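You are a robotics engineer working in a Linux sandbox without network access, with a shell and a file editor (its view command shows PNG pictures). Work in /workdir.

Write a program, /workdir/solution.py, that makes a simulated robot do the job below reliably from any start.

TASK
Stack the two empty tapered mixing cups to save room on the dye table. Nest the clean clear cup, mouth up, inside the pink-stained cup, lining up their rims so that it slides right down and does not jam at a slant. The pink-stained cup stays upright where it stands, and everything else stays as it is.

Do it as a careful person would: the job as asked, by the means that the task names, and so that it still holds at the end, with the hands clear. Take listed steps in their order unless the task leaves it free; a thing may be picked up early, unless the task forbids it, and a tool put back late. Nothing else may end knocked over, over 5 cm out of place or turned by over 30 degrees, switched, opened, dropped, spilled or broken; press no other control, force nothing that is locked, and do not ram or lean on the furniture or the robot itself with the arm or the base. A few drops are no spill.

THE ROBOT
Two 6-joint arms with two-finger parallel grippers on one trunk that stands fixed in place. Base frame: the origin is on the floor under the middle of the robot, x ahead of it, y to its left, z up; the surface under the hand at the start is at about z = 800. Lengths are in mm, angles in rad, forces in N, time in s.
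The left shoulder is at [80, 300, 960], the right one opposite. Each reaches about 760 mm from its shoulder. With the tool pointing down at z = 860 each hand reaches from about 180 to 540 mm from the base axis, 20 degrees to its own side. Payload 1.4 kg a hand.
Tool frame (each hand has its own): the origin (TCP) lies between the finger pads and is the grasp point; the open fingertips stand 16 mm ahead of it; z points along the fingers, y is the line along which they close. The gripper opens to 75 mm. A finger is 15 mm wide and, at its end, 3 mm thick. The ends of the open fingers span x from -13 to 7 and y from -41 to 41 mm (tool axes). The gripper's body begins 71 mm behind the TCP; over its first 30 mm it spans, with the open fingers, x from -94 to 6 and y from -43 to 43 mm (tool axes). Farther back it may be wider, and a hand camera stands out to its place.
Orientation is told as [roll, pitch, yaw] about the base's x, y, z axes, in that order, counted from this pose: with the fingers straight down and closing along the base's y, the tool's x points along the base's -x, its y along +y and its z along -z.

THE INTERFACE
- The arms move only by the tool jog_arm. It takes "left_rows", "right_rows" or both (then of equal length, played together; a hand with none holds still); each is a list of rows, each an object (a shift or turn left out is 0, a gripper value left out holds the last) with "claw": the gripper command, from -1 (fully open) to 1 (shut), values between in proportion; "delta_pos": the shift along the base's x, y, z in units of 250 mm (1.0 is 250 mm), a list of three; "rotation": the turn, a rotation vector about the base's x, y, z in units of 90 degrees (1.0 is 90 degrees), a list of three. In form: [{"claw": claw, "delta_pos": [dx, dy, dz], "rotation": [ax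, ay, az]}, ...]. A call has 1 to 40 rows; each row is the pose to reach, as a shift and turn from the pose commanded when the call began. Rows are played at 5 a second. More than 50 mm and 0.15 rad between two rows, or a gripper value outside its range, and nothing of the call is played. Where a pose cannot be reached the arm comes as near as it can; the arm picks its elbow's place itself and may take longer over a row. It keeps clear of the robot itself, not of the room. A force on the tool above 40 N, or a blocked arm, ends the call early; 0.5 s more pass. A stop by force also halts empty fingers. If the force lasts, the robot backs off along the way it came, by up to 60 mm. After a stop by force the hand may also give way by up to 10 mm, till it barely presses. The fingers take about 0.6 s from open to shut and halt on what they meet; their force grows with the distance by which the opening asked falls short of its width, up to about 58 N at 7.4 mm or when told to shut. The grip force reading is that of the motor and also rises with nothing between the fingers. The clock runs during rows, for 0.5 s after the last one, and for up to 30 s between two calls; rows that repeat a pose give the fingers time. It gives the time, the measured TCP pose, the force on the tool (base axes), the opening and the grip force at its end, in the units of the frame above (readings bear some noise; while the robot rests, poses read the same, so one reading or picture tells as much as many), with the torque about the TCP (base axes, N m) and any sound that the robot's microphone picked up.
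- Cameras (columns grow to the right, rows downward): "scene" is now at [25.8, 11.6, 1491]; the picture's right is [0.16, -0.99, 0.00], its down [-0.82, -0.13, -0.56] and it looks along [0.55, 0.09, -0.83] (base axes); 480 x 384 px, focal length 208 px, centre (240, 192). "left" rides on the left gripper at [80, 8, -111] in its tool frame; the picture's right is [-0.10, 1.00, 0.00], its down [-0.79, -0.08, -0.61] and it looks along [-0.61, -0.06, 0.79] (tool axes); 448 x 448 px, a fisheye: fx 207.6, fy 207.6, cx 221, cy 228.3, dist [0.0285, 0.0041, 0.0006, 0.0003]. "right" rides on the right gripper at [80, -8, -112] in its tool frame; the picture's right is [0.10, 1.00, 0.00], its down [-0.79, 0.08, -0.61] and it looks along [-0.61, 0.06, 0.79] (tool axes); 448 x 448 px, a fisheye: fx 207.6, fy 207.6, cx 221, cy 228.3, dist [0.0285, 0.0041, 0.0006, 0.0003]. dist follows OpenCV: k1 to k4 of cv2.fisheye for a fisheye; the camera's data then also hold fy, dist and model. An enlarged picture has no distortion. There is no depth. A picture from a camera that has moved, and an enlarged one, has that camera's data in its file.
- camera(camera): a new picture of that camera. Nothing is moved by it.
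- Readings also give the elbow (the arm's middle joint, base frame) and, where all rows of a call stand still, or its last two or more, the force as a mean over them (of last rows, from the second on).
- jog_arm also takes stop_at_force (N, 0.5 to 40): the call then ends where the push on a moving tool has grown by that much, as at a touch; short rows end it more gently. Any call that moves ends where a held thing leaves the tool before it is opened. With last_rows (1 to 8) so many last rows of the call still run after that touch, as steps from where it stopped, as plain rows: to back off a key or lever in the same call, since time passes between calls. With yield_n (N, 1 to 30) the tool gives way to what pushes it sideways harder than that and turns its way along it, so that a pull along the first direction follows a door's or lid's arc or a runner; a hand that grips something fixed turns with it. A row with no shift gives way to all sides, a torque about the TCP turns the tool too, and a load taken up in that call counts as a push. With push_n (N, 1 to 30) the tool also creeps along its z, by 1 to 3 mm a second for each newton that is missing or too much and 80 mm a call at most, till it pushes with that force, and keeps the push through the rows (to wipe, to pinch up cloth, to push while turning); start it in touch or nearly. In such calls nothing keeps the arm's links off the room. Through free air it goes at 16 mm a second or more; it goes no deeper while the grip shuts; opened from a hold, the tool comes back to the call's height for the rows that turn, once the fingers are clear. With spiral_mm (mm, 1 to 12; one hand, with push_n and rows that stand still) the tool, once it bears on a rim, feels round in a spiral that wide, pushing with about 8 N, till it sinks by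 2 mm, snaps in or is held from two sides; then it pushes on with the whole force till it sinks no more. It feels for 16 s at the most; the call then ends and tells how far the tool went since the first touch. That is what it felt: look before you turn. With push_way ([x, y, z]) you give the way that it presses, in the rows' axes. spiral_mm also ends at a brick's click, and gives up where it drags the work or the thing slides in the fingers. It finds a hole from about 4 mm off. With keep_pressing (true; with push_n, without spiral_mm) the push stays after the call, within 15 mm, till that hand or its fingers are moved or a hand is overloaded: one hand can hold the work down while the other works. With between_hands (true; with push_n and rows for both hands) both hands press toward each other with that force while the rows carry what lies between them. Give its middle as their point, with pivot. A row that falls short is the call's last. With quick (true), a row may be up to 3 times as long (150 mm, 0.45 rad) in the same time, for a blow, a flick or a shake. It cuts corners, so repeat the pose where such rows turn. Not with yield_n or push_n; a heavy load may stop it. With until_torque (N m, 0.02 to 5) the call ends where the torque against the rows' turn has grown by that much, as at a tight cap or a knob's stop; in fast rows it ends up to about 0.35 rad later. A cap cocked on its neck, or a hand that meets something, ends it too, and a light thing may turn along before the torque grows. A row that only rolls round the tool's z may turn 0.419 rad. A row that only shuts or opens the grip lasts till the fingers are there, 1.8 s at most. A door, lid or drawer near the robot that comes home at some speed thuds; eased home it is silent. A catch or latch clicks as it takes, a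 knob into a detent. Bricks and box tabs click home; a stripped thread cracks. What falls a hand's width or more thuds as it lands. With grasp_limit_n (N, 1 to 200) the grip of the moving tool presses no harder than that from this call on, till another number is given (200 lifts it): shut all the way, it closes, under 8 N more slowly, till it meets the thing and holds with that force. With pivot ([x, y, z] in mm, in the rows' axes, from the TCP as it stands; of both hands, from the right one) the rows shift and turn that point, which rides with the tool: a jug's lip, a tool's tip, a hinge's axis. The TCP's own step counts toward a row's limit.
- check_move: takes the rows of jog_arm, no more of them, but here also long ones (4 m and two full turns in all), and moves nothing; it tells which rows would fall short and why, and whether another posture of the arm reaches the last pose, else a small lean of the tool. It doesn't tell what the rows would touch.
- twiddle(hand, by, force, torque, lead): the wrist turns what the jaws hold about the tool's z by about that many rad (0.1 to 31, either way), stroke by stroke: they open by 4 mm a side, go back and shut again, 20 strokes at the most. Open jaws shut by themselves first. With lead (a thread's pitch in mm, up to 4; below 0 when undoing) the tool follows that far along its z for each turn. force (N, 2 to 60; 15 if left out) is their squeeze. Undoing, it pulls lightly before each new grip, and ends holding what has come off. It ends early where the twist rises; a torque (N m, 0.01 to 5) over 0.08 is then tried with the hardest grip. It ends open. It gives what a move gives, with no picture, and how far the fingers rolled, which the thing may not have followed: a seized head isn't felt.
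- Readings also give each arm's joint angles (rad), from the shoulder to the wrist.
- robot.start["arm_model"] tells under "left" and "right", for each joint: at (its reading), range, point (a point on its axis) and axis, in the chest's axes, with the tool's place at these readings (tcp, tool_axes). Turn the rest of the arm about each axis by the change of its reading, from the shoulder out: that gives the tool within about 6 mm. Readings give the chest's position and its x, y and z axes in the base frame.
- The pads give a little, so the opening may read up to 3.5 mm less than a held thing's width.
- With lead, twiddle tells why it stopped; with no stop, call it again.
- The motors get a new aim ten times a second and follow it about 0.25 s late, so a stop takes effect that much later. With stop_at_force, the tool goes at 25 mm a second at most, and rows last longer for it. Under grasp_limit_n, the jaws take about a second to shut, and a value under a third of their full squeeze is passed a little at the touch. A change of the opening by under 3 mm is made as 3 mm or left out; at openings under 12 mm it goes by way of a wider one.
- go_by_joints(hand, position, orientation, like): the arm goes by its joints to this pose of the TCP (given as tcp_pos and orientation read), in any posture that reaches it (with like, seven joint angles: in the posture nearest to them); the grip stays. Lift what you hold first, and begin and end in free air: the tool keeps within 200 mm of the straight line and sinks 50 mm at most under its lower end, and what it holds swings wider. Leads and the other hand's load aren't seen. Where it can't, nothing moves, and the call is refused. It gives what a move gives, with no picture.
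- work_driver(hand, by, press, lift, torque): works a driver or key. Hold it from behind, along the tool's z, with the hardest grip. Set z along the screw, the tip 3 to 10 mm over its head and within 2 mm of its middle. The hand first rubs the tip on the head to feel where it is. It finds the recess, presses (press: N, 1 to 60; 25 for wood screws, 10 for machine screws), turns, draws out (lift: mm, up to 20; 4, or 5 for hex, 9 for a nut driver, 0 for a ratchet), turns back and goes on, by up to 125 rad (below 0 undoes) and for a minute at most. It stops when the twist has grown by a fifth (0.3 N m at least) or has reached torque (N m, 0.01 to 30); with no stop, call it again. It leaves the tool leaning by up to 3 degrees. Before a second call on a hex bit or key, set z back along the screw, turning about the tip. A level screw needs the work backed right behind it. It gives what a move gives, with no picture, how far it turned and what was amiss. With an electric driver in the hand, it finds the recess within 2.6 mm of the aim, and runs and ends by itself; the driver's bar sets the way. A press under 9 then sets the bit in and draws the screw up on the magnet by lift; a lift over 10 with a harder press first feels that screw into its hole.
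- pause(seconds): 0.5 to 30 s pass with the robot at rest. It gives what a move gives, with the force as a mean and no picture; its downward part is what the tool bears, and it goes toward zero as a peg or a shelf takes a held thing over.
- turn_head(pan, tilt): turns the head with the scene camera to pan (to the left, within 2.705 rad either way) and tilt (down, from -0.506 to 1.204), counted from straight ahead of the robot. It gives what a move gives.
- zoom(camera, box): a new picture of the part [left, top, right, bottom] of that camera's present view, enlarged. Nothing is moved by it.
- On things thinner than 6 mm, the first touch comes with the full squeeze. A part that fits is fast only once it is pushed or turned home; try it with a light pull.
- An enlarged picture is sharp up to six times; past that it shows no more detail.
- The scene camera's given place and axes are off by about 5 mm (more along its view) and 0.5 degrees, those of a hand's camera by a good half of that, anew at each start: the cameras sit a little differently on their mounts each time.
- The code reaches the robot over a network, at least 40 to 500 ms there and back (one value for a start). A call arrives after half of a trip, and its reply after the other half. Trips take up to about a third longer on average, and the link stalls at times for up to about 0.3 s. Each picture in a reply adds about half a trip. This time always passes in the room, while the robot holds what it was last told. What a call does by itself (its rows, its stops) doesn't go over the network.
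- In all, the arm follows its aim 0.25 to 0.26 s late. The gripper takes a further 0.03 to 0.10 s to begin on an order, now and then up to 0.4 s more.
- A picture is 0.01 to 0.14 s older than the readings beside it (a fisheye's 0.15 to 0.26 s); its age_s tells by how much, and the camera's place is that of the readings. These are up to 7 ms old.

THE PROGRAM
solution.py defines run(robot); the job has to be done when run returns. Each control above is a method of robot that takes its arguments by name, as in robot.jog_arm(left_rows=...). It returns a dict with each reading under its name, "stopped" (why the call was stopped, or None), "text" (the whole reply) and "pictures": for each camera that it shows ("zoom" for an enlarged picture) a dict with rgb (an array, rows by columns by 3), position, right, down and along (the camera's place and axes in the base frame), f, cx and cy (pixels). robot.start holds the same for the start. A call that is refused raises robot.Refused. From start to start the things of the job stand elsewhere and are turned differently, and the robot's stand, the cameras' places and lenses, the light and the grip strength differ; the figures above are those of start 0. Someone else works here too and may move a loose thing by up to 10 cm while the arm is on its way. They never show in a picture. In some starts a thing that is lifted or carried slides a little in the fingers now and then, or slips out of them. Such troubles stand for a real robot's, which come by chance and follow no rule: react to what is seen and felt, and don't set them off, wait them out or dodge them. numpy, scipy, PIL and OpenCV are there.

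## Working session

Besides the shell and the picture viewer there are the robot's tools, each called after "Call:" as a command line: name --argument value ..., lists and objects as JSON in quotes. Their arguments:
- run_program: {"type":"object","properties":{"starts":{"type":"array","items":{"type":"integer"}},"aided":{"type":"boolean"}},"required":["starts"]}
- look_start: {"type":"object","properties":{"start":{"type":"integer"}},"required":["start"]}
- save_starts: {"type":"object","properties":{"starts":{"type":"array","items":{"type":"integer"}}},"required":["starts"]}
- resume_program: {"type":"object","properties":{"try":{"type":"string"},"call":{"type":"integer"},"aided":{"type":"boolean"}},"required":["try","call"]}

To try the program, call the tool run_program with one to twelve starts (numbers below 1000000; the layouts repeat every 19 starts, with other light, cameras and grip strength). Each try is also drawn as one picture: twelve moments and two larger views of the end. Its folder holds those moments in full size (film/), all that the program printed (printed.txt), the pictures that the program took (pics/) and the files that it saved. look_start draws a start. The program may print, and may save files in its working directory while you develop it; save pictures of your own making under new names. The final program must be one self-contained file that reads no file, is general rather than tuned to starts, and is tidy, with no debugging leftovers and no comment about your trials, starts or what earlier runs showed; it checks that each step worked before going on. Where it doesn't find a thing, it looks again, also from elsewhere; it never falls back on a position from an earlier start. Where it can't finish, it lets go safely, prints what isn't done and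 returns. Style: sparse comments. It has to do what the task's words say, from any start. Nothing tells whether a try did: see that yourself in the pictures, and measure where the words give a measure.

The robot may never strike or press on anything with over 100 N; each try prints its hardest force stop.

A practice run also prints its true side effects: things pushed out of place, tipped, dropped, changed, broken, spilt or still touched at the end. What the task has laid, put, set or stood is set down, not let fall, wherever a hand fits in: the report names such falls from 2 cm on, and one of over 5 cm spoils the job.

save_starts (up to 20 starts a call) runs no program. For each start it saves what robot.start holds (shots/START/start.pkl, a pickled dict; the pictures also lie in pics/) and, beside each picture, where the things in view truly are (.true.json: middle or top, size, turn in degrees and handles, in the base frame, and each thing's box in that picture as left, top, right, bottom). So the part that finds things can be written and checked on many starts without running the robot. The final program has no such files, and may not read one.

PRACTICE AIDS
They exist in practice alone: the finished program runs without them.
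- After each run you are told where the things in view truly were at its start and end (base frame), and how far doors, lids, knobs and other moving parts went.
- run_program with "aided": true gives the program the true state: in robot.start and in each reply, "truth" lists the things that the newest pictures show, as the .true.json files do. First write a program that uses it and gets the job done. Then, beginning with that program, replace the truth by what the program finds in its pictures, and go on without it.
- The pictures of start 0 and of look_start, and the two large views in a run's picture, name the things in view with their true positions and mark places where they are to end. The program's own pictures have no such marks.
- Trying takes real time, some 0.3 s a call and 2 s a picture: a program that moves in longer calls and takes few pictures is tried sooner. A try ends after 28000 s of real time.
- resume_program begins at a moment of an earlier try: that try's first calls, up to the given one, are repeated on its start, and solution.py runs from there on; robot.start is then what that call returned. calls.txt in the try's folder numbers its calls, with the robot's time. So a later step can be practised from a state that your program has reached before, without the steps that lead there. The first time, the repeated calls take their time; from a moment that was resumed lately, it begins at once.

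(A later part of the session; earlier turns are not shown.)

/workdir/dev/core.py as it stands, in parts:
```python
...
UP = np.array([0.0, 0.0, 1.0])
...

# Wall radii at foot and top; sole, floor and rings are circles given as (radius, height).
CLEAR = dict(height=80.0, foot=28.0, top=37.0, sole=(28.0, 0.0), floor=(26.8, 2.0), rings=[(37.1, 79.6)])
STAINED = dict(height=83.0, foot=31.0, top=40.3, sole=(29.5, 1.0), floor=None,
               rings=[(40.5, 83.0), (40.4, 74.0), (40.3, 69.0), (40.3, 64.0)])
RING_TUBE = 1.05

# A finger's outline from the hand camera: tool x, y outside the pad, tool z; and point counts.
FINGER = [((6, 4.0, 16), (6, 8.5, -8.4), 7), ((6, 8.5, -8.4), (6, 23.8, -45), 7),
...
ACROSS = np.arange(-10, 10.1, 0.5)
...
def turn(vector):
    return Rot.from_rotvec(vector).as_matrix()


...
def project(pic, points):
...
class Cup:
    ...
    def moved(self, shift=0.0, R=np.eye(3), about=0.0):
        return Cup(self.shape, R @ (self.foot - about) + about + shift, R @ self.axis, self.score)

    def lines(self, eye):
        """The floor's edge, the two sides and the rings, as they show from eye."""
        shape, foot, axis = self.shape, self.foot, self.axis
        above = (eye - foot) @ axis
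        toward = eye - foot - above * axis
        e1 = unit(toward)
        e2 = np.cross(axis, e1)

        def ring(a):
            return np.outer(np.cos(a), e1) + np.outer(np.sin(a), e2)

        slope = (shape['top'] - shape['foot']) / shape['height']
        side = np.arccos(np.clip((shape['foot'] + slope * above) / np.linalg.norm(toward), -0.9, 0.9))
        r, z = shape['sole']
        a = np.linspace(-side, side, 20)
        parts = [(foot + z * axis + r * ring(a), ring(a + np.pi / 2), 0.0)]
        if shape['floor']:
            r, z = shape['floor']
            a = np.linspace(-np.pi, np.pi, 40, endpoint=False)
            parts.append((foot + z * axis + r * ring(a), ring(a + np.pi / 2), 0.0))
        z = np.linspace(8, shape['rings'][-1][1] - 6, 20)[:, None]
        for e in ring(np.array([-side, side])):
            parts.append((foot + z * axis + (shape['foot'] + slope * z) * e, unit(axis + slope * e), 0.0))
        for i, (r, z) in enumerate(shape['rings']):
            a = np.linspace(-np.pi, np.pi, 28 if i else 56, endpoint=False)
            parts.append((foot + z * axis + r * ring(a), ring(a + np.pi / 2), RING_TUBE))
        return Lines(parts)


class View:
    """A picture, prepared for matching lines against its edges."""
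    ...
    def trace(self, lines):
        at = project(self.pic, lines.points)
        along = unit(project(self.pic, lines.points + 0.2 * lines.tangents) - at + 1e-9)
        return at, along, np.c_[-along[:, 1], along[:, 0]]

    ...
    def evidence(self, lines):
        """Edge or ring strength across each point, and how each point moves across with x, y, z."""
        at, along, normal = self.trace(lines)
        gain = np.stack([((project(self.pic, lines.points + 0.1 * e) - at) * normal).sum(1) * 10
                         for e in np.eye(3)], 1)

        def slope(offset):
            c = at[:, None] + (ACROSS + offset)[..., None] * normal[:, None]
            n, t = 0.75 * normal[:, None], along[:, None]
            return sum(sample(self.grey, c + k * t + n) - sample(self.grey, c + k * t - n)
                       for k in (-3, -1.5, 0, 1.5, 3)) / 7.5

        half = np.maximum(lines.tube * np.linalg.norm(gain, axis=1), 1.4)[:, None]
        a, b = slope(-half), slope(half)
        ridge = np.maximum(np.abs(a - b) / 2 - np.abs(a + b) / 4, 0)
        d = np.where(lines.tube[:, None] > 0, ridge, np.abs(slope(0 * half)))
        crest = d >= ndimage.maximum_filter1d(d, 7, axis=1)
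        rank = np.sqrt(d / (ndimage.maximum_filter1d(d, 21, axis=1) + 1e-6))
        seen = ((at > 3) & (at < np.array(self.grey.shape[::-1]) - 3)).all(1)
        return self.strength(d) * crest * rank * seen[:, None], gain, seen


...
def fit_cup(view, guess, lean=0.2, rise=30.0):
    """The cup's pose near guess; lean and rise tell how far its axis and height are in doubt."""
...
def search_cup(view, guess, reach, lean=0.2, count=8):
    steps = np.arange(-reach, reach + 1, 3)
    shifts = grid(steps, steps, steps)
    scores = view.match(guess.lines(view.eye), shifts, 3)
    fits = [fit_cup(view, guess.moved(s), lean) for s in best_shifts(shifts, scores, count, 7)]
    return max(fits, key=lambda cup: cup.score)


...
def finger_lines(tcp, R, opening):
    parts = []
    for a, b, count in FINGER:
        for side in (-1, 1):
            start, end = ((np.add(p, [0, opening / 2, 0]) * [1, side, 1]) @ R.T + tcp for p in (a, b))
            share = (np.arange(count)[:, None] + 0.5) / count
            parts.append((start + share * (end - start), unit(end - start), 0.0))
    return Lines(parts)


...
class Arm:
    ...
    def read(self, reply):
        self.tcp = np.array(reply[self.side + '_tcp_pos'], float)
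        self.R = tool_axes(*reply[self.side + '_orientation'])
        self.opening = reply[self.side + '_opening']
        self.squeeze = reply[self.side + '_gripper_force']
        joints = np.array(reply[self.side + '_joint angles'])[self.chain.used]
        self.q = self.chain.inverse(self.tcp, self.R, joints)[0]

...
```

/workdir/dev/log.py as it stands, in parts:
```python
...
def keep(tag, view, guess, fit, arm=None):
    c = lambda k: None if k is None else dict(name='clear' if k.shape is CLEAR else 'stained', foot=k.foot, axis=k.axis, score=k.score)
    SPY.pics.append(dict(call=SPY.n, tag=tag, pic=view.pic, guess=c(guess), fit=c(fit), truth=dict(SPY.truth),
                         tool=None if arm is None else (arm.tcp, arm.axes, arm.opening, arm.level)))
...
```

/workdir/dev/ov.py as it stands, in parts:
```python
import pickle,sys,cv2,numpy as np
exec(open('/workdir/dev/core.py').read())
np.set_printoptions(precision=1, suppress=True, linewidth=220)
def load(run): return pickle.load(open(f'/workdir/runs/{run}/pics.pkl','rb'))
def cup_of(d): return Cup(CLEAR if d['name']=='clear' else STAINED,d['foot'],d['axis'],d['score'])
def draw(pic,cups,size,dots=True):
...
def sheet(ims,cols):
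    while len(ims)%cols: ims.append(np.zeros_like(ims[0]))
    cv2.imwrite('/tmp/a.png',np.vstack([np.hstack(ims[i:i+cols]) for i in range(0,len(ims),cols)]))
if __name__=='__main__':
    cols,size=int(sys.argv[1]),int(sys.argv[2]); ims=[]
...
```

View /tmp/a.png

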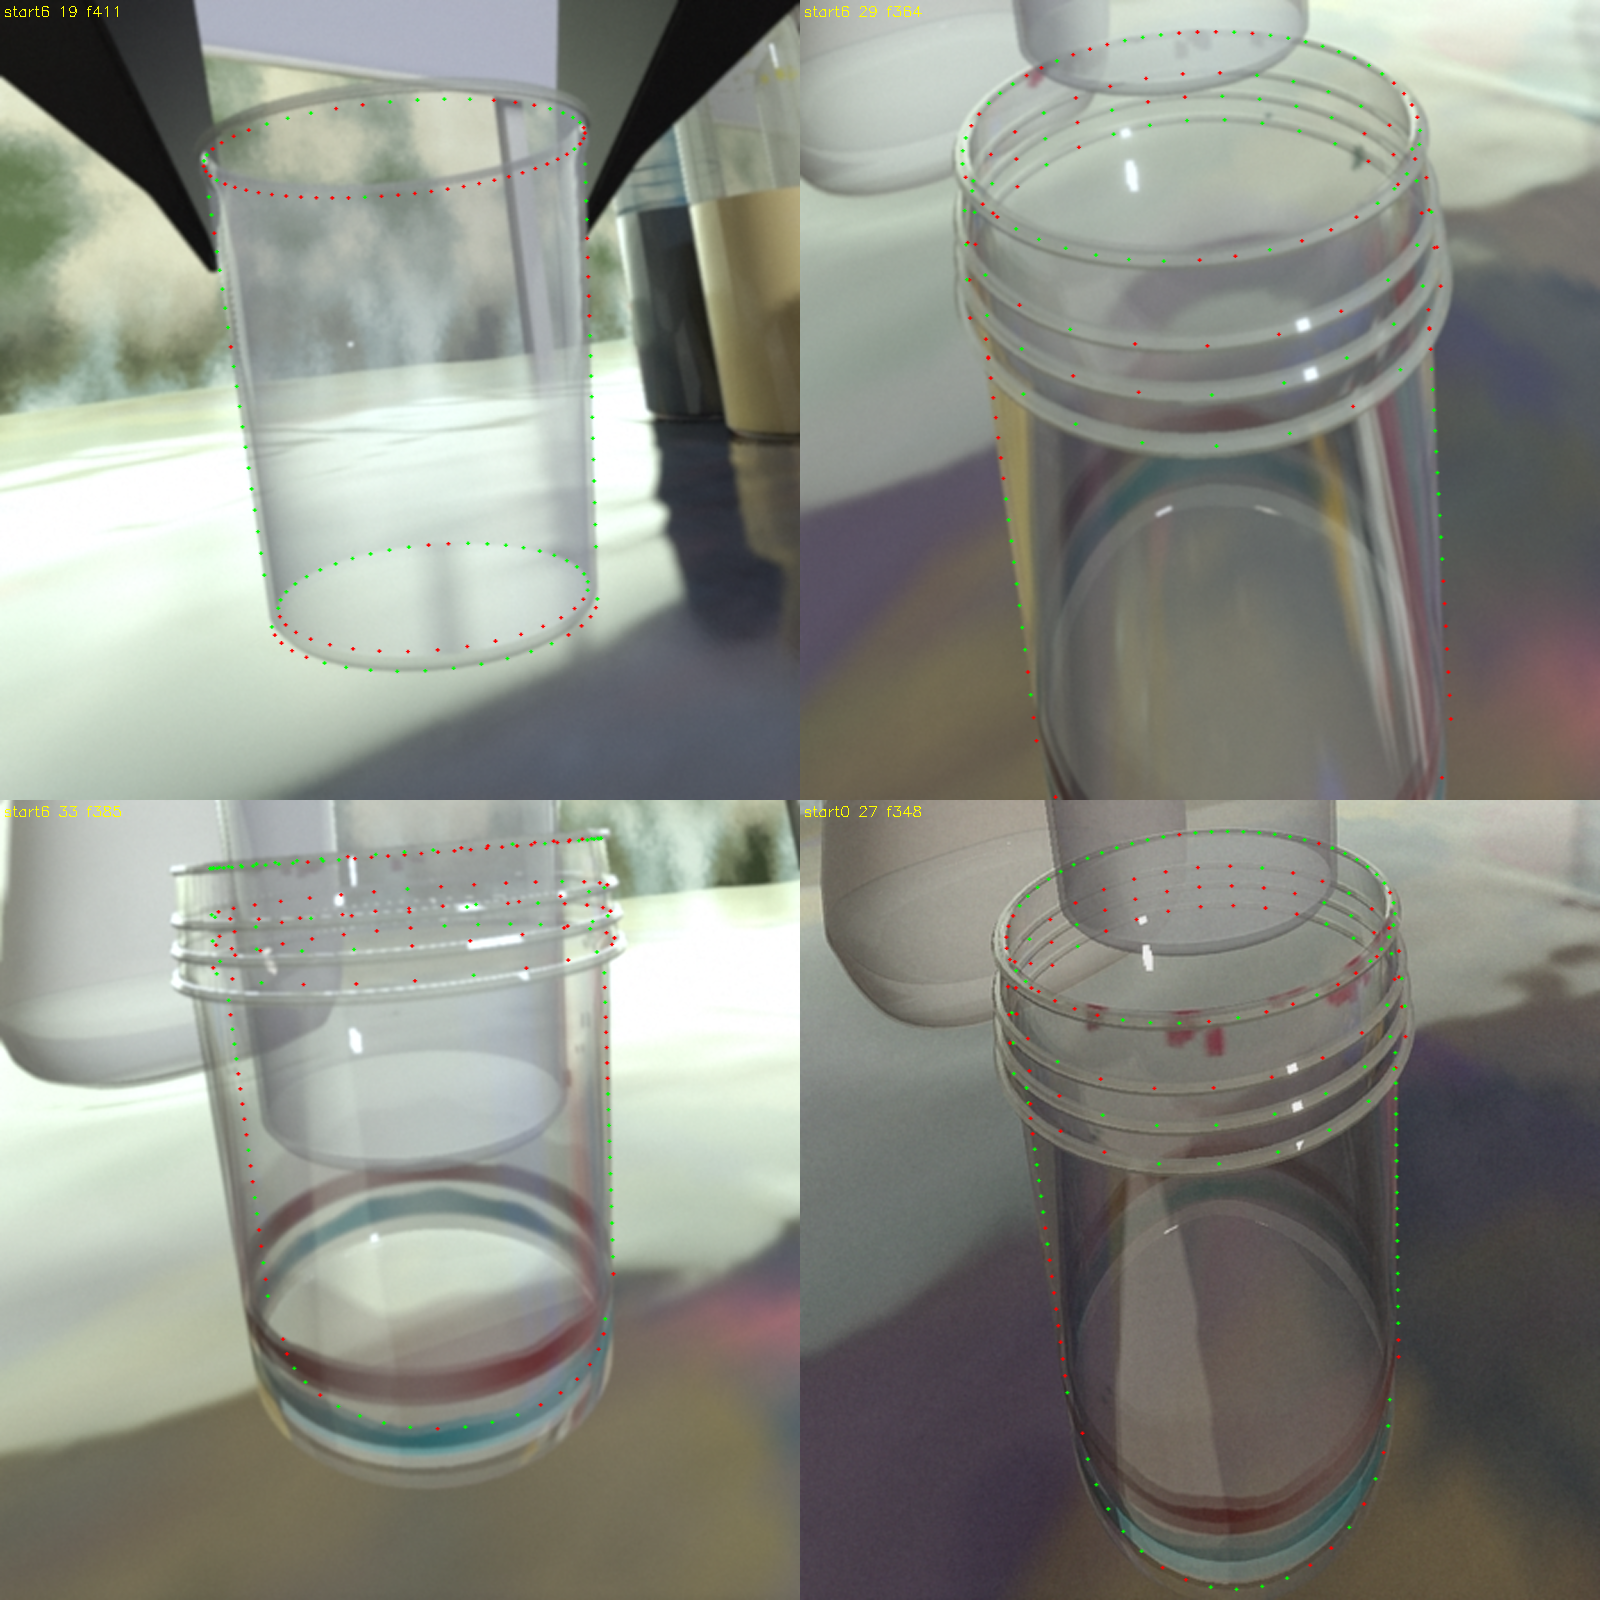

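```bash
cd /workdir && python3 - <<'E'
s=open('dev/core.py').read()
old=s[s.index("        half = np.maximum(lines.tube * np.linalg.norm(gain"):s.index("        crest = d >= ndimage")]
new='''        half = np.maximum(lines.tube * np.linalg.norm(gain, axis=1), 1.4)[:, None] * (lines.tube[:, None] > 0)
        a, b = slope(-half), slope(half)
        d = np.sqrt(np.abs(a * b)) * np.where((a * b > 0) & (half > 0), np.clip(half / 2 - 0.4, 0, 1), 1)
'''
s=s.replace(old,new)
s=s.replace("ring(a + np.pi / 2), RING_TUBE))","ring(a + np.pi / 2), shape['tube']))").replace("RING_TUBE = 1.05\n","")
s=s.replace("rings=[(37.1, 79.6)])","tube=1.05, rings=[(37.1, 79.6)])").replace("floor=None,\n","floor=None, tube=1.05,\n")
open('dev/core.py','w').write(s)
E
cat > dev/sf.py <<'E'
import sys,copy,glob
sys.argv=sys.argv[:1]+sys.argv[1:]
src=open('/workdir/dev/ov.py').read().split("if __name__")[0]; exec(src)
from scipy.optimize import least_squares
np.set_printoptions(precision=2, suppress=True, linewidth=220)
def bundle(items, shape, get, put, iters=6, w0=3.0):
    for it in range(iters):
        obs=[]; width=w0 if it<iters//2 else 1.3
        for i,(v,c) in enumerate(items):
            c=Cup(shape,c.foot,c.axis); L=c.lines(v.eye); st,gain,seen=v.evidence(L); at,_,n=v.trace(L)
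            w=st*np.exp(-.5*(ACROSS/width)**2); tot=w.sum(1); aim=w@ACROSS/(tot+1e-9)
            obs.append((at+aim[:,None]*n,n,np.sqrt(tot/(tot+.25))))
        for inner in range(3):
            x0=get(shape); m=len(x0); S=np.zeros((m,m)); b=np.zeros(m); keep=[]
            for (v,c),(u,n,w) in zip(items,obs):
                def res(sh,cc): return ((project(v.pic,Cup(sh,cc.foot,cc.axis).lines(v.eye).points)-u)*n).sum(1)
                r=res(shape,c); w=w/np.sqrt(1+(r/width)**2)
                A=np.stack([(res(put(shape,x0+.05*e),c)-r)/.05 for e in np.eye(m)],1)*w[:,None]
                B=np.stack([(res(shape,c.moved(.05*e[:3],turn(.05*np.r_[e[3:],0]/50),c.middle))-r)/.05 for e in np.eye(5)],1)*w[:,None]
                H=np.linalg.inv(B.T@B+1e-3*np.eye(5)); r=r*w
                S+=A.T@A-A.T@B@H@B.T@A; b+=-(A.T@r-A.T@B@H@B.T@r); keep.append((H,A,B,r))
            dx=np.linalg.solve(S+2*np.eye(m),b); shape=put(shape,x0+dx)
            for i,(H,A,B,r) in enumerate(keep):
                y=-H@B.T@(r+A@dx); v,c=items[i]; c=c.moved(y[:3],turn(np.r_[y[3:],0]/50),c.middle); items[i]=(v,Cup(shape,c.foot,c.axis))
        for i,(v,c) in enumerate(items):
            items[i]=(v,search_cup(v,c,6,0.2,5))
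        print(get(shape),np.mean([c.score for v,c in items]).round(3),np.mean([c.parts for v,c in items],0))
    return shape
E
cat > dev/sf1.py <<'E'
exec(open('/workdir/dev/sf.py').read())
items=[];meta=[]
for run in sorted(glob.glob('/workdir/runs/013_*')):
    for d in load(run.split('/')[-1]):
        if d['tag'] in('sight','held') and d['fit']['name']=='clear' and d['call']<=22:
            items.append((View(d['pic']),cup_of(d['fit']))); meta.append(d)
def get(s): return np.r_[s['foot'],s['top'],s['sole'],s['floor']]
def put(s,x): return dict(s,foot=x[0],top=x[1],sole=tuple(x[2:4]),floor=tuple(x[4:6]))
sh=dict(CLEAR,sole=(28,-1.5),floor=(26.8,0.3))
items=[(v,search_cup(v,Cup(sh,c.foot+1.0*UP,c.axis),6)) for v,c in items]
sh=bundle(items,sh,get,put,8)
for t in (0.8,0.9,1.0,1.1,1.2,1.3): print(t,np.mean([fit_cup(v,Cup(dict(sh,tube=t),c.foot,c.axis)).parts[-1] for v,c in items]))
for (v,c),d in zip(items,meta): print(d['call'],d['tag'],(c.mouth-d['tool'][0])@d['tool'][1],np.degrees(c.axis@d['tool'][1])[1:],round(c.score,2),c.parts)
sheet([draw(items[i][0].pic,[items[i][1]],800) for i in (0,4,len(items)-2,len(items)-6)],2)
E
time python3 dev/sf1.py
```

```text
[27.89 36.71 27.6  -1.1  27.11  0.24] 0.6 [0.49 0.48 0.72 0.71 0.64]
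[27.82 36.48 27.46 -0.79 27.33  0.29] 0.586 [0.51 0.43 0.69 0.73 0.64]
[27.78 36.32 27.44 -0.58 27.51  0.31] 0.585 [0.5  0.44 0.69 0.73 0.63]
[27.74 36.21 27.42 -0.36 27.67  0.32] 0.591 [0.55 0.46 0.67 0.75 0.61]
[27.67 36.3  27.25 -0.32 27.73  0.44] 0.598 [0.55 0.46 0.69 0.76 0.63]
[27.63 36.35 27.16 -0.29 27.75  0.51] 0.602 [0.57 0.47 0.68 0.76 0.62]
[27.6  36.34 27.09 -0.21 27.75  0.59] 0.601 [0.55 0.46 0.7  0.75 0.63]
[27.56 36.31 27.05 -0.14 27.75  0.67] 0.6 [0.57 0.47 0.71 0.76 0.61]
0.8 0.5753257594208473
0.9 0.6037196468807776
1.0 0.6170581818572748
1.1 0.6154660706371539
1.2 0.5932464351487038
1.3 0.5592557903646325
9 sight [19.7   0.53 72.48] [  1.46 -27.33] 0.67 [0.32 0.46 0.96 0.9  0.75]
11 sight [-26.72   4.    42.89] [  0.88 -25.41] 0.6 [0.67 0.4  0.83 0.68 0.61]
13 sight [-19.11   1.03  24.52] [  0.36 -25.52] 0.58 [0.55 0.44 0.81 0.64 0.58]
15 sight [-7.62  0.76  6.39] [  0.05 -25.32] 0.6 [0.45 0.52 0.74 0.64 0.64]
17 held [-7.53 -0.02  6.35] [ -0.17 -25.33] 0.63 [0.46 0.53 0.82 0.81 0.63]
19 held [-7.39  0.07  6.2 ] [ -0.07 -25.42] 0.64 [0.62 0.5  0.8  0.81 0.62]
21 held [-7.46 -0.05  6.1 ] [ -0.19 -25.58] 0.62 [0.62 0.4  0.82 0.78 0.65]
9 sight [14.41 -2.5  66.06] [ -2.73 -28.53] 0.62 [0.32 0.47 0.94 0.8  0.65]
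11 sight [-26.29   0.39  39.44] [ -0.54 -25.64] 0.59 [0.53 0.44 0.8  0.71 0.61]
13 sight [-18.57   1.14  25.71] [ -0.71 -25.13] 0.54 [0.36 0.48 0.62 0.55 0.6 ]
15 sight [-8.26  0.47  4.16] [ -0.62 -25.32] 0.58 [0.38 0.42 0.71 0.88 0.61]
17 held [-8.19  0.17  4.17] [ -0.27 -25.65] 0.67 [0.6  0.5  0.85 0.87 0.67]
19 held [-8.13  0.17  4.09] [ -0.31 -25.67] 0.68 [0.61 0.51 0.87 0.9  0.67]
21 held [-8.1   0.02  3.85] [ -0.49 -25.92] 0.62 [0.62 0.47 0.75 0.66 0.67]
9 sight [34.41 -0.14 78.88] [ -2.48 -24.14] 0.61 [0.56 0.42 0.1  0.94 0.81]
11 sight [-29.73  -1.05  40.47] [ -0.76 -25.55] 0.61 [0.7  0.47 0.71 0.71 0.6 ]
13 sight [-17.77  -0.46  19.82] [ -0.   -25.66] 0.58 [0.7  0.56 0.66 0.84 0.43]
15 sight [-8.95  1.14  2.92] [  0.11 -25.83] 0.57 [0.73 0.56 0.73 0.72 0.41]
17 held [-9.34  0.09  6.62] [ -0.06 -25.89] 0.65 [0.73 0.54 0.62 0.74 0.68]
19 held [-9.45  0.02  6.79] [ -0.11 -25.94] 0.6 [0.68 0.4  0.63 0.78 0.63]
21 held [-9.33  0.11  6.61] [ -0.   -25.95] 0.58 [0.62 0.41 0.54 0.69 0.67]
9 sight [28.02 -4.93 81.54] [  0.06 -24.47] 0.62 [0.31 0.24 0.86 0.88 0.83]
11 sight [-26.39  -0.36  38.78] [  0.13 -25.42] 0.58 [0.67 0.46 0.43 0.85 0.58]
13 sight [-18.26   2.56  15.98] [ -0.14 -25.02] 0.52 [0.67 0.51 0.63 0.74 0.34]
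15 sight [-10.72   1.18   5.82] [  0.08 -25.69] 0.52 [0.63 0.47 0.46 0.76 0.45]
17 sight [-6.9  -0.18  0.38] [ -0.33 -24.12] 0.52 [0.53 0.37 0.7  0.57 0.55]
19 held [-6.91 -0.34  0.27] [ -0.34 -24.42] 0.62 [0.63 0.59 0.73 0.68 0.57]
21 held [-6.77 -0.35  0.28] [ -0.42 -24.52] 0.61 [0.61 0.53 0.69 0.63 0.64]
real	0m32.986s
user	0m31.519s
sys	0m0.713s
```

View /tmp/a.png

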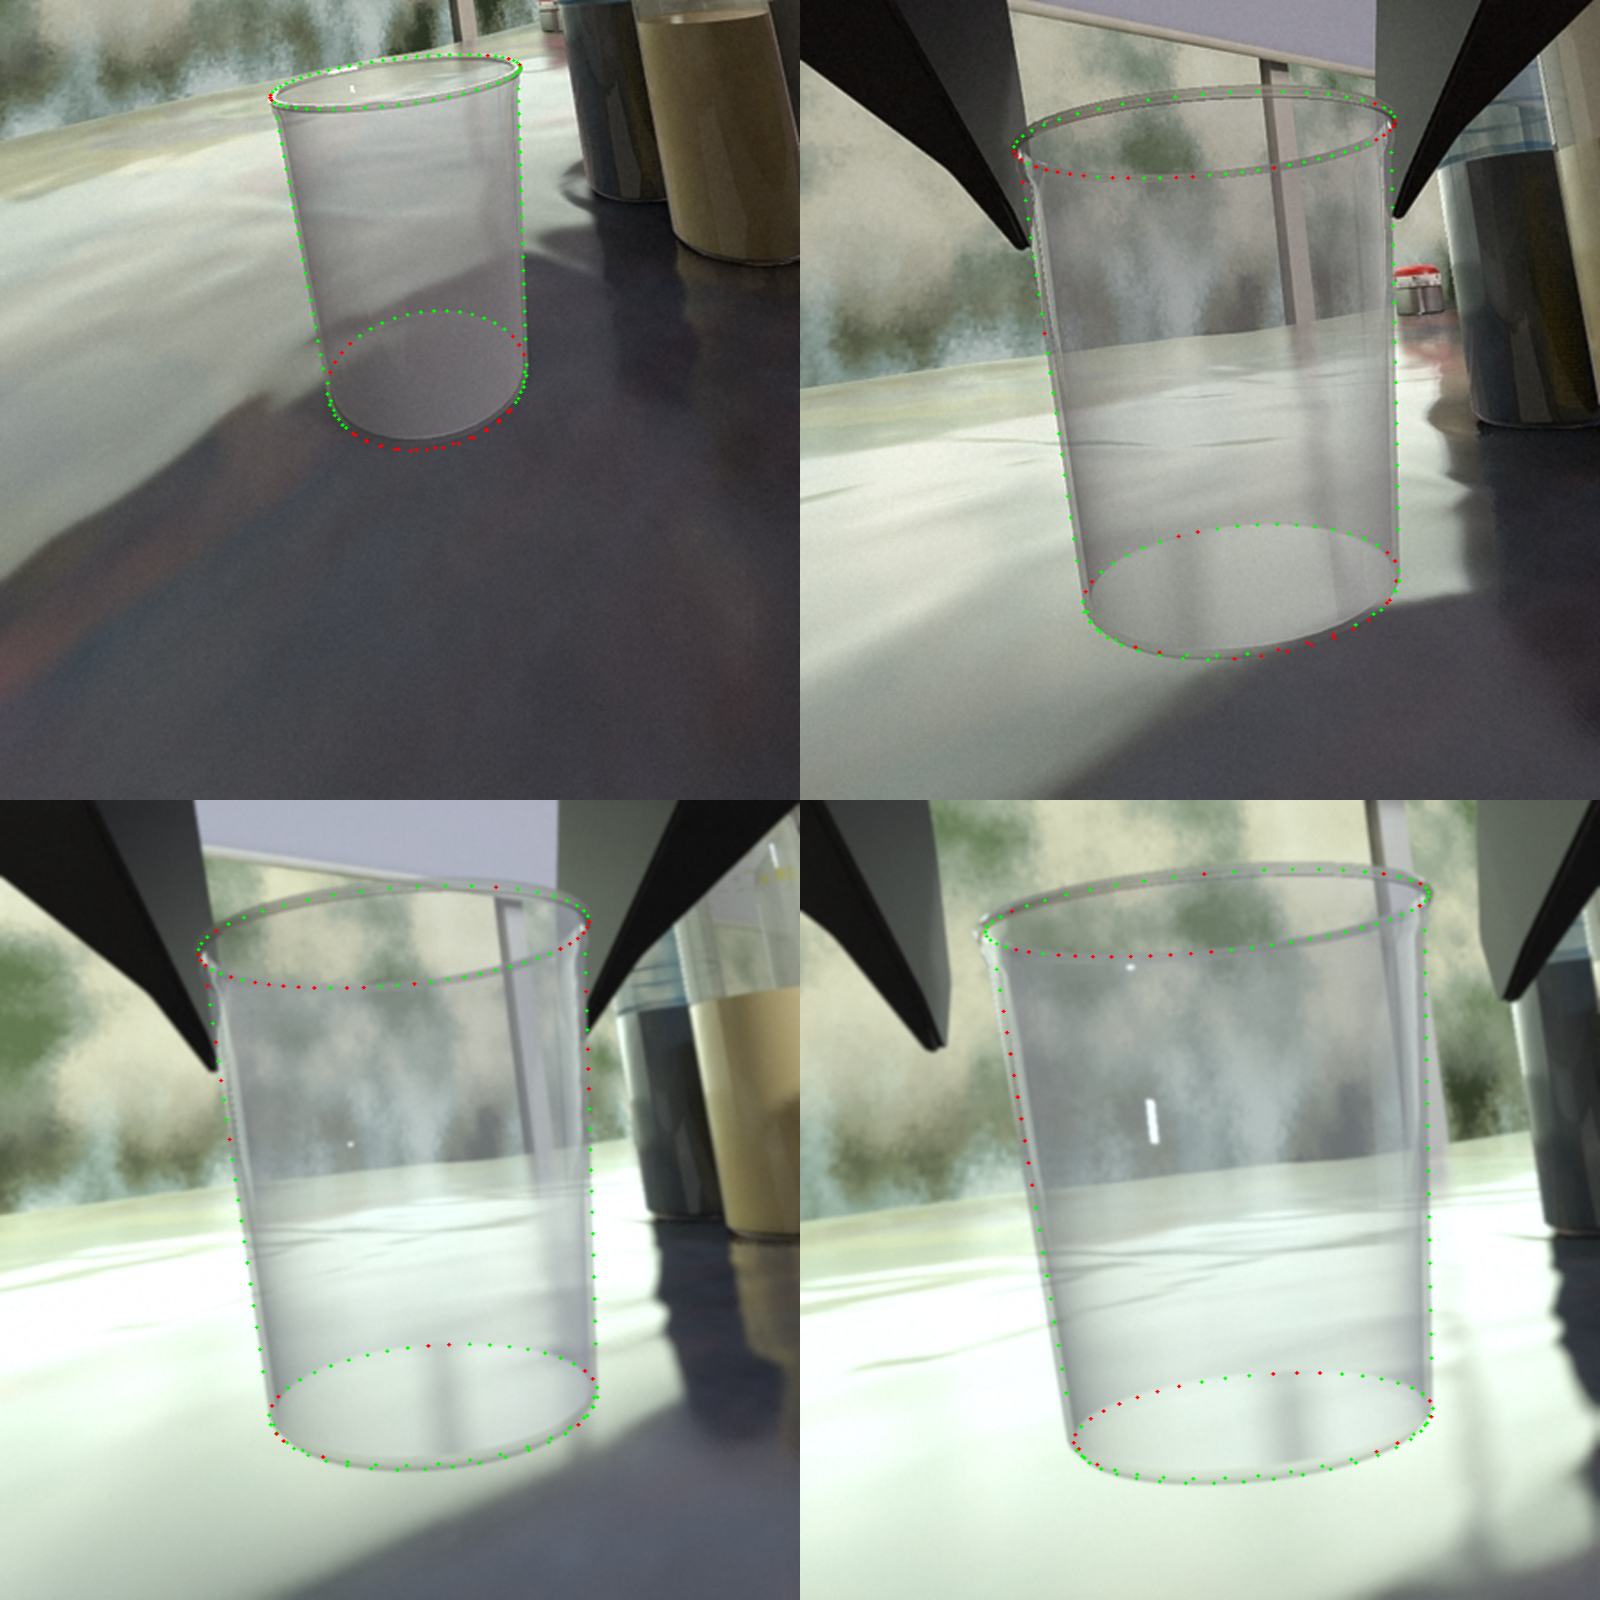

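```bash
cd /workdir && python3 - <<'E'
s=open('dev/core.py').read()
old=s[s.index("        r, z = shape['sole']"):s.index("        z = np.linspace(8, shape['rings']")]
new='''        parts = []
        for r, z, near in shape['arcs']:
            a = np.linspace(-side, side, 20) if near else np.linspace(side + 0.2, 2 * np.pi - side - 0.2, 20)
            parts.append((foot + z * axis + r * ring(a), ring(a + np.pi / 2), 0.0))
'''
s=s.replace(old,new)
old=s[s.index("# Wall radii"):s.index("# A finger's outline")]
new='''# Wall radii at foot and top; the rings (radius, height); the floor's arcs (radius, height, near side).
CLEAR = dict(height=80.0, foot=27.6, top=36.3, tube=1.0, rings=[(37.1, 79.6)],
             arcs=[(27.2, -0.3, True), (26.4, 1.4, True), (27.0, 1.0, False)])
STAINED = dict(height=83.0, foot=31.0, top=40.3, tube=1.05, arcs=[(29.5, 1.0, True)],
               rings=[(40.5, 83.0), (40.4, 74.0), (40.3, 69.0), (40.3, 64.0)])

'''
s=s.replace(old,new)
open('dev/core.py','w').write(s)
s=open('dev/sf1.py').read()
s=s.replace("s['sole'],s['floor']]","np.array(s['arcs'])[:,:2].ravel()]").replace("sole=tuple(x[2:4]),floor=tuple(x[4:6]))","arcs=[(*x[2+2*i:4+2*i],a[2]) for i,a in enumerate(s['arcs'])])")
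s=s.replace("sh=dict(CLEAR,sole=(28,-1.5),floor=(26.8,0.3))","sh=CLEAR").replace("get,put,8)","get,put,8,1.5)")
open('dev/sf1.py','w').write(s)
E
python3 dev/sf1.py | head -42
cat > dev/sf2.py <<'E'
exec(open('/workdir/dev/sf.py').read())
items=[];meta=[]
for run in sorted(glob.glob('/workdir/runs/013_*')):
    D=[d for d in load(run.split('/')[-1]) if d['tag']=='sight' and d['fit']['name']=='stained']
    for d in D[:3]+D[-1:]:
        items.append((View(d['pic']),cup_of(d['fit']))); meta.append(d)
def get(s): return np.r_[s['foot'],s['top'],np.array(s['arcs'])[:,:2].ravel(),np.ravel(s['rings'][1:])]
def put(s,x): return dict(s,foot=x[0],top=x[1],arcs=[(*x[2:4],True)],rings=s['rings'][:1]+[tuple(r) for r in x[4:].reshape(-1,2)])
sh=STAINED
items=[(v,search_cup(v,Cup(sh,c.foot,UP),9,0.03)) for v,c in items]
sh=bundle(items,sh,get,put,10,3)
for t in (0.7,0.8,0.9,1.0,1.1,1.2,1.3): print(t,np.mean([fit_cup(v,Cup(dict(sh,tube=t),c.foot,c.axis)).parts[-4:] for v,c in items],0))
for (v,c),d in zip(items,meta): print(d['call'],d['tag'],c.mouth,np.degrees(c.axis)[:2],round(c.score,2),c.parts)
sheet([draw(items[i][0].pic,[items[i][1]],800) for i in (1,3,len(items)-3,len(items)-2)],2)
E
python3 dev/sf2.py
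```

```text
[27.56 36.39 27.12 -0.27 26.27  1.09 26.7   1.22] 0.609 [0.51 0.48 0.51 0.66 0.76 0.65]
[27.51 36.44 27.07 -0.23 26.22  1.   26.48  1.38] 0.613 [0.52 0.5  0.52 0.67 0.75 0.65]
[27.49 36.47 27.04 -0.19 26.21  0.99 26.4   1.43] 0.612 [0.52 0.47 0.52 0.68 0.75 0.66]
[27.5  36.46 27.02 -0.18 26.21  0.98 26.39  1.43] 0.612 [0.52 0.48 0.52 0.69 0.75 0.65]
[27.5  36.46 27.01 -0.17 26.2   1.   26.35  1.45] 0.612 [0.52 0.48 0.52 0.68 0.75 0.65]
[27.49 36.45 27.   -0.16 26.18  1.01 26.31  1.48] 0.612 [0.52 0.47 0.53 0.69 0.76 0.65]
[27.49 36.45 26.97 -0.17 26.16  1.   26.31  1.48] 0.613 [0.52 0.47 0.52 0.68 0.75 0.66]
[27.48 36.45 26.97 -0.15 26.16  1.03 26.28  1.5 ] 0.613 [0.52 0.48 0.52 0.69 0.75 0.65]
0.8 0.5934141726021219
0.9 0.6305655779646699
1.0 0.6567318295974677
1.1 0.6525679372731966
1.2 0.6402121708670432
1.3 0.6015601647287633
9 sight [19.53  0.59 72.91] [  1.57 -27.32] 0.68 [0.3  0.63 0.5  0.89 0.87 0.75]
11 sight [-26.62   3.92  42.85] [  0.79 -25.25] 0.61 [0.65 0.26 0.61 0.87 0.61 0.64]
13 sight [-18.94  -0.24  24.57] [  0.27 -25.36] 0.6 [0.52 0.41 0.58 0.58 0.73 0.66]
15 sight [-7.32 -0.45  6.08] [  0.01 -25.25] 0.58 [0.36 0.48 0.49 0.63 0.8  0.62]
17 held [-7.37 -0.04  6.25] [ -0.15 -25.25] 0.63 [0.41 0.47 0.68 0.84 0.81 0.6 ]
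19 held [-7.33  0.03  6.22] [ -0.13 -25.29] 0.65 [0.58 0.58 0.63 0.78 0.79 0.62]
21 held [-7.45 -0.06  6.15] [ -0.21 -25.45] 0.6 [0.63 0.25 0.4  0.81 0.77 0.66]
9 sight [14.27 -2.6  66.55] [ -2.81 -28.49] 0.64 [0.34 0.69 0.47 0.89 0.75 0.67]
11 sight [-26.18   0.37  39.45] [ -0.62 -25.48] 0.62 [0.51 0.44 0.64 0.82 0.66 0.64]
13 sight [-17.79   0.17  24.77] [ -0.34 -25.41] 0.59 [0.42 0.61 0.46 0.59 0.83 0.61]
15 sight [-8.19  0.6   4.2 ] [ -0.45 -25.21] 0.6 [0.35 0.59 0.42 0.66 0.91 0.63]
17 held [-8.19  0.17  4.25] [ -0.29 -25.5 ] 0.69 [0.6  0.7  0.46 0.86 0.89 0.66]
19 held [-8.13  0.15  4.13] [ -0.35 -25.64] 0.67 [0.63 0.48 0.43 0.87 0.89 0.69]
21 held [-8.06  0.08  3.84] [ -0.42 -25.82] 0.65 [0.63 0.6  0.48 0.72 0.67 0.7 ]
9 sight [33.9   0.82 75.86] [ -2.58 -22.91] 0.59 [0.37 0.83 0.27 0.81 0.68 0.6 ]
11 sight [-29.65  -2.11  40.47] [ -0.71 -25.27] 0.65 [0.56 0.56 0.6  0.56 0.76 0.72]
13 sight [-18.22  -1.08  23.74] [  0.03 -25.48] 0.61 [0.52 0.49 0.55 0.61 0.73 0.67]
15 sight [-9.15  0.45  6.29] [  0.09 -25.73] 0.59 [0.49 0.44 0.57 0.55 0.68 0.68]
17 held [-9.26  0.05  6.62] [ -0.14 -25.76] 0.66 [0.74 0.46 0.69 0.62 0.74 0.69]
19 held [-9.3   0.02  6.66] [ -0.16 -25.83] 0.61 [0.61 0.44 0.58 0.56 0.76 0.64]
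21 held [-9.23  0.17  6.54] [ -0.01 -25.84] 0.57 [0.58 0.44 0.43 0.46 0.72 0.65]
9 sight [27.8  -4.98 82.24] [  0.17 -24.56] 0.61 [0.27 0.53 0.17 0.7  0.81 0.82]
11 sight [-26.41  -0.31  38.94] [  0.19 -25.14] 0.57 [0.65 0.19 0.55 0.48 0.84 0.62]
13 sight [-18.73   1.97  19.89] [ -0.08 -24.75] 0.53 [0.68 0.18 0.44 0.5  0.73 0.58]
15 sight [-10.8    1.38   4.07] [ -0.39 -24.39] 0.52 [0.47 0.24 0.54 0.72 0.68 0.52]
17 sight [-6.82 -1.    0.26] [ -0.02 -24.03] 0.54 [0.6  0.42 0.49 0.5  0.62 0.58]
19 held [-6.91 -0.17  0.32] [ -0.18 -24.2 ] 0.64 [0.64 0.51 0.72 0.75 0.68 0.61]
21 held [-6.82 -0.35  0.4 ] [ -0.43 -24.32] 0.63 [0.57 0.55 0.71 0.66 0.62 0.65]
[30.34 40.85 29.52  1.13 40.45 74.04 40.48 69.02 40.47 64.06] 0.58 [0.36 0.62 0.7  0.61 0.52 0.55 0.54]
[29.91 41.12 29.49  1.16 40.47 74.08 40.57 69.06 40.6  64.12] 0.609 [0.39 0.72 0.75 0.6  0.53 0.56 0.59]
[29.59 41.32 29.41  1.22 40.52 74.14 40.68 69.12 40.71 64.21] 0.618 [0.38 0.69 0.76 0.63 0.54 0.58 0.6 ]
[29.38 41.41 29.35  1.3  40.56 74.18 40.74 69.16 40.77 64.29] 0.617 [0.39 0.69 0.74 0.63 0.55 0.58 0.58]
[29.26 41.45 29.3   1.32 40.59 74.2  40.78 69.17 40.82 64.33] 0.612 [0.39 0.67 0.7  0.64 0.55 0.58 0.57]
[29.32 41.57 29.39  1.63 40.74 74.34 40.88 69.31 40.83 64.38] 0.635 [0.41 0.7  0.75 0.66 0.56 0.59 0.59]
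[29.38 41.57 29.48  1.93 40.83 74.43 40.94 69.4  40.86 64.42] 0.644 [0.42 0.71 0.78 0.66 0.57 0.61 0.59]
[29.42 41.48 29.57  2.19 40.89 74.47 40.96 69.44 40.87 64.44] 0.655 [0.45 0.7  0.83 0.66 0.58 0.62 0.61]
[29.43 41.46 29.64  2.39 40.94 74.5  40.98 69.48 40.86 64.46] 0.673 [0.49 0.79 0.83 0.66 0.6  0.63 0.61]
[29.47 41.45 29.67  2.38 40.97 74.52 40.97 69.5  40.86 64.49] 0.674 [0.49 0.78 0.84 0.66 0.59 0.62 0.63]
0.7 [0.65 0.66 0.66 0.68]
0.8 [0.66 0.65 0.65 0.67]
0.9 [0.66 0.64 0.64 0.65]
1.0 [0.67 0.62 0.64 0.63]
1.1 [0.64 0.58 0.6  0.59]
1.2 [0.59 0.54 0.55 0.53]
1.3 [0.53 0.51 0.49 0.48]
24 sight [653.2  103.64 886.62] [-0.49 -0.38] 0.6 [0.15 0.54 0.82 0.67 0.46 0.55 0.54]
27 sight [653.05 102.67 884.77] [-0.39 -0.24] 0.5 [0.33 0.37 0.78 0.61 0.4  0.41 0.46]
29 sight [650.98 101.02 885.06] [ 0.22 -0.35] 0.69 [0.61 0.85 0.74 0.74 0.65 0.67 0.57]
40 sight [648.36 105.16 885.75] [ 0.13 -0.31] 0.72 [0.66 0.97 0.9  0.66 0.71 0.65 0.67]
24 sight [616.96  26.2  892.59] [-0.12 -1.41] 0.69 [0.03 0.79 0.72 0.68 0.56 0.72 0.71]
27 sight [616.05  25.52 892.23] [ 0.11 -1.08] 0.68 [0.31 0.83 0.83 0.66 0.52 0.6  0.67]
29 sight [613.93  23.46 890.65] [ 0.69 -1.  ] 0.72 [0.7  0.81 0.82 0.73 0.69 0.69 0.61]
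40 sight [610.79  22.11 891.06] [ 0.55 -1.15] 0.76 [0.78 0.92 0.93 0.72 0.75 0.69 0.71]
24 sight [722.13 131.52 873.83] [ 0.68 -0.23] 0.66 [0.3  0.61 0.88 0.73 0.5  0.58 0.6 ]
27 sight [722.14 131.31 874.16] [ 0.35 -0.07] 0.63 [0.8  0.67 0.86 0.6  0.48 0.54 0.65]
29 sight [720.69 128.42 873.48] [0.76 0.04] 0.76 [0.88 0.87 0.84 0.72 0.71 0.72 0.71]
40 sight [722.96 123.52 873.73] [0.6  0.03] 0.69 [0.57 0.96 0.93 0.62 0.65 0.69 0.63]
26 sight [613.95 136.45 875.88] [ 1.49 -0.95] 0.69 [0.2  0.76 0.85 0.68 0.56 0.64 0.7 ]
29 sight [612.79 133.42 876.17] [ 1.81 -1.08] 0.65 [0.03 0.72 0.82 0.66 0.49 0.62 0.63]
31 sight [613.84 132.25 875.86] [ 1.7  -0.88] 0.67 [0.73 0.85 0.81 0.59 0.7  0.62 0.58]
42 sight [620.21 126.79 875.61] [ 1.45 -0.85] 0.68 [0.81 0.93 0.92 0.56 0.65 0.58 0.6 ]
```

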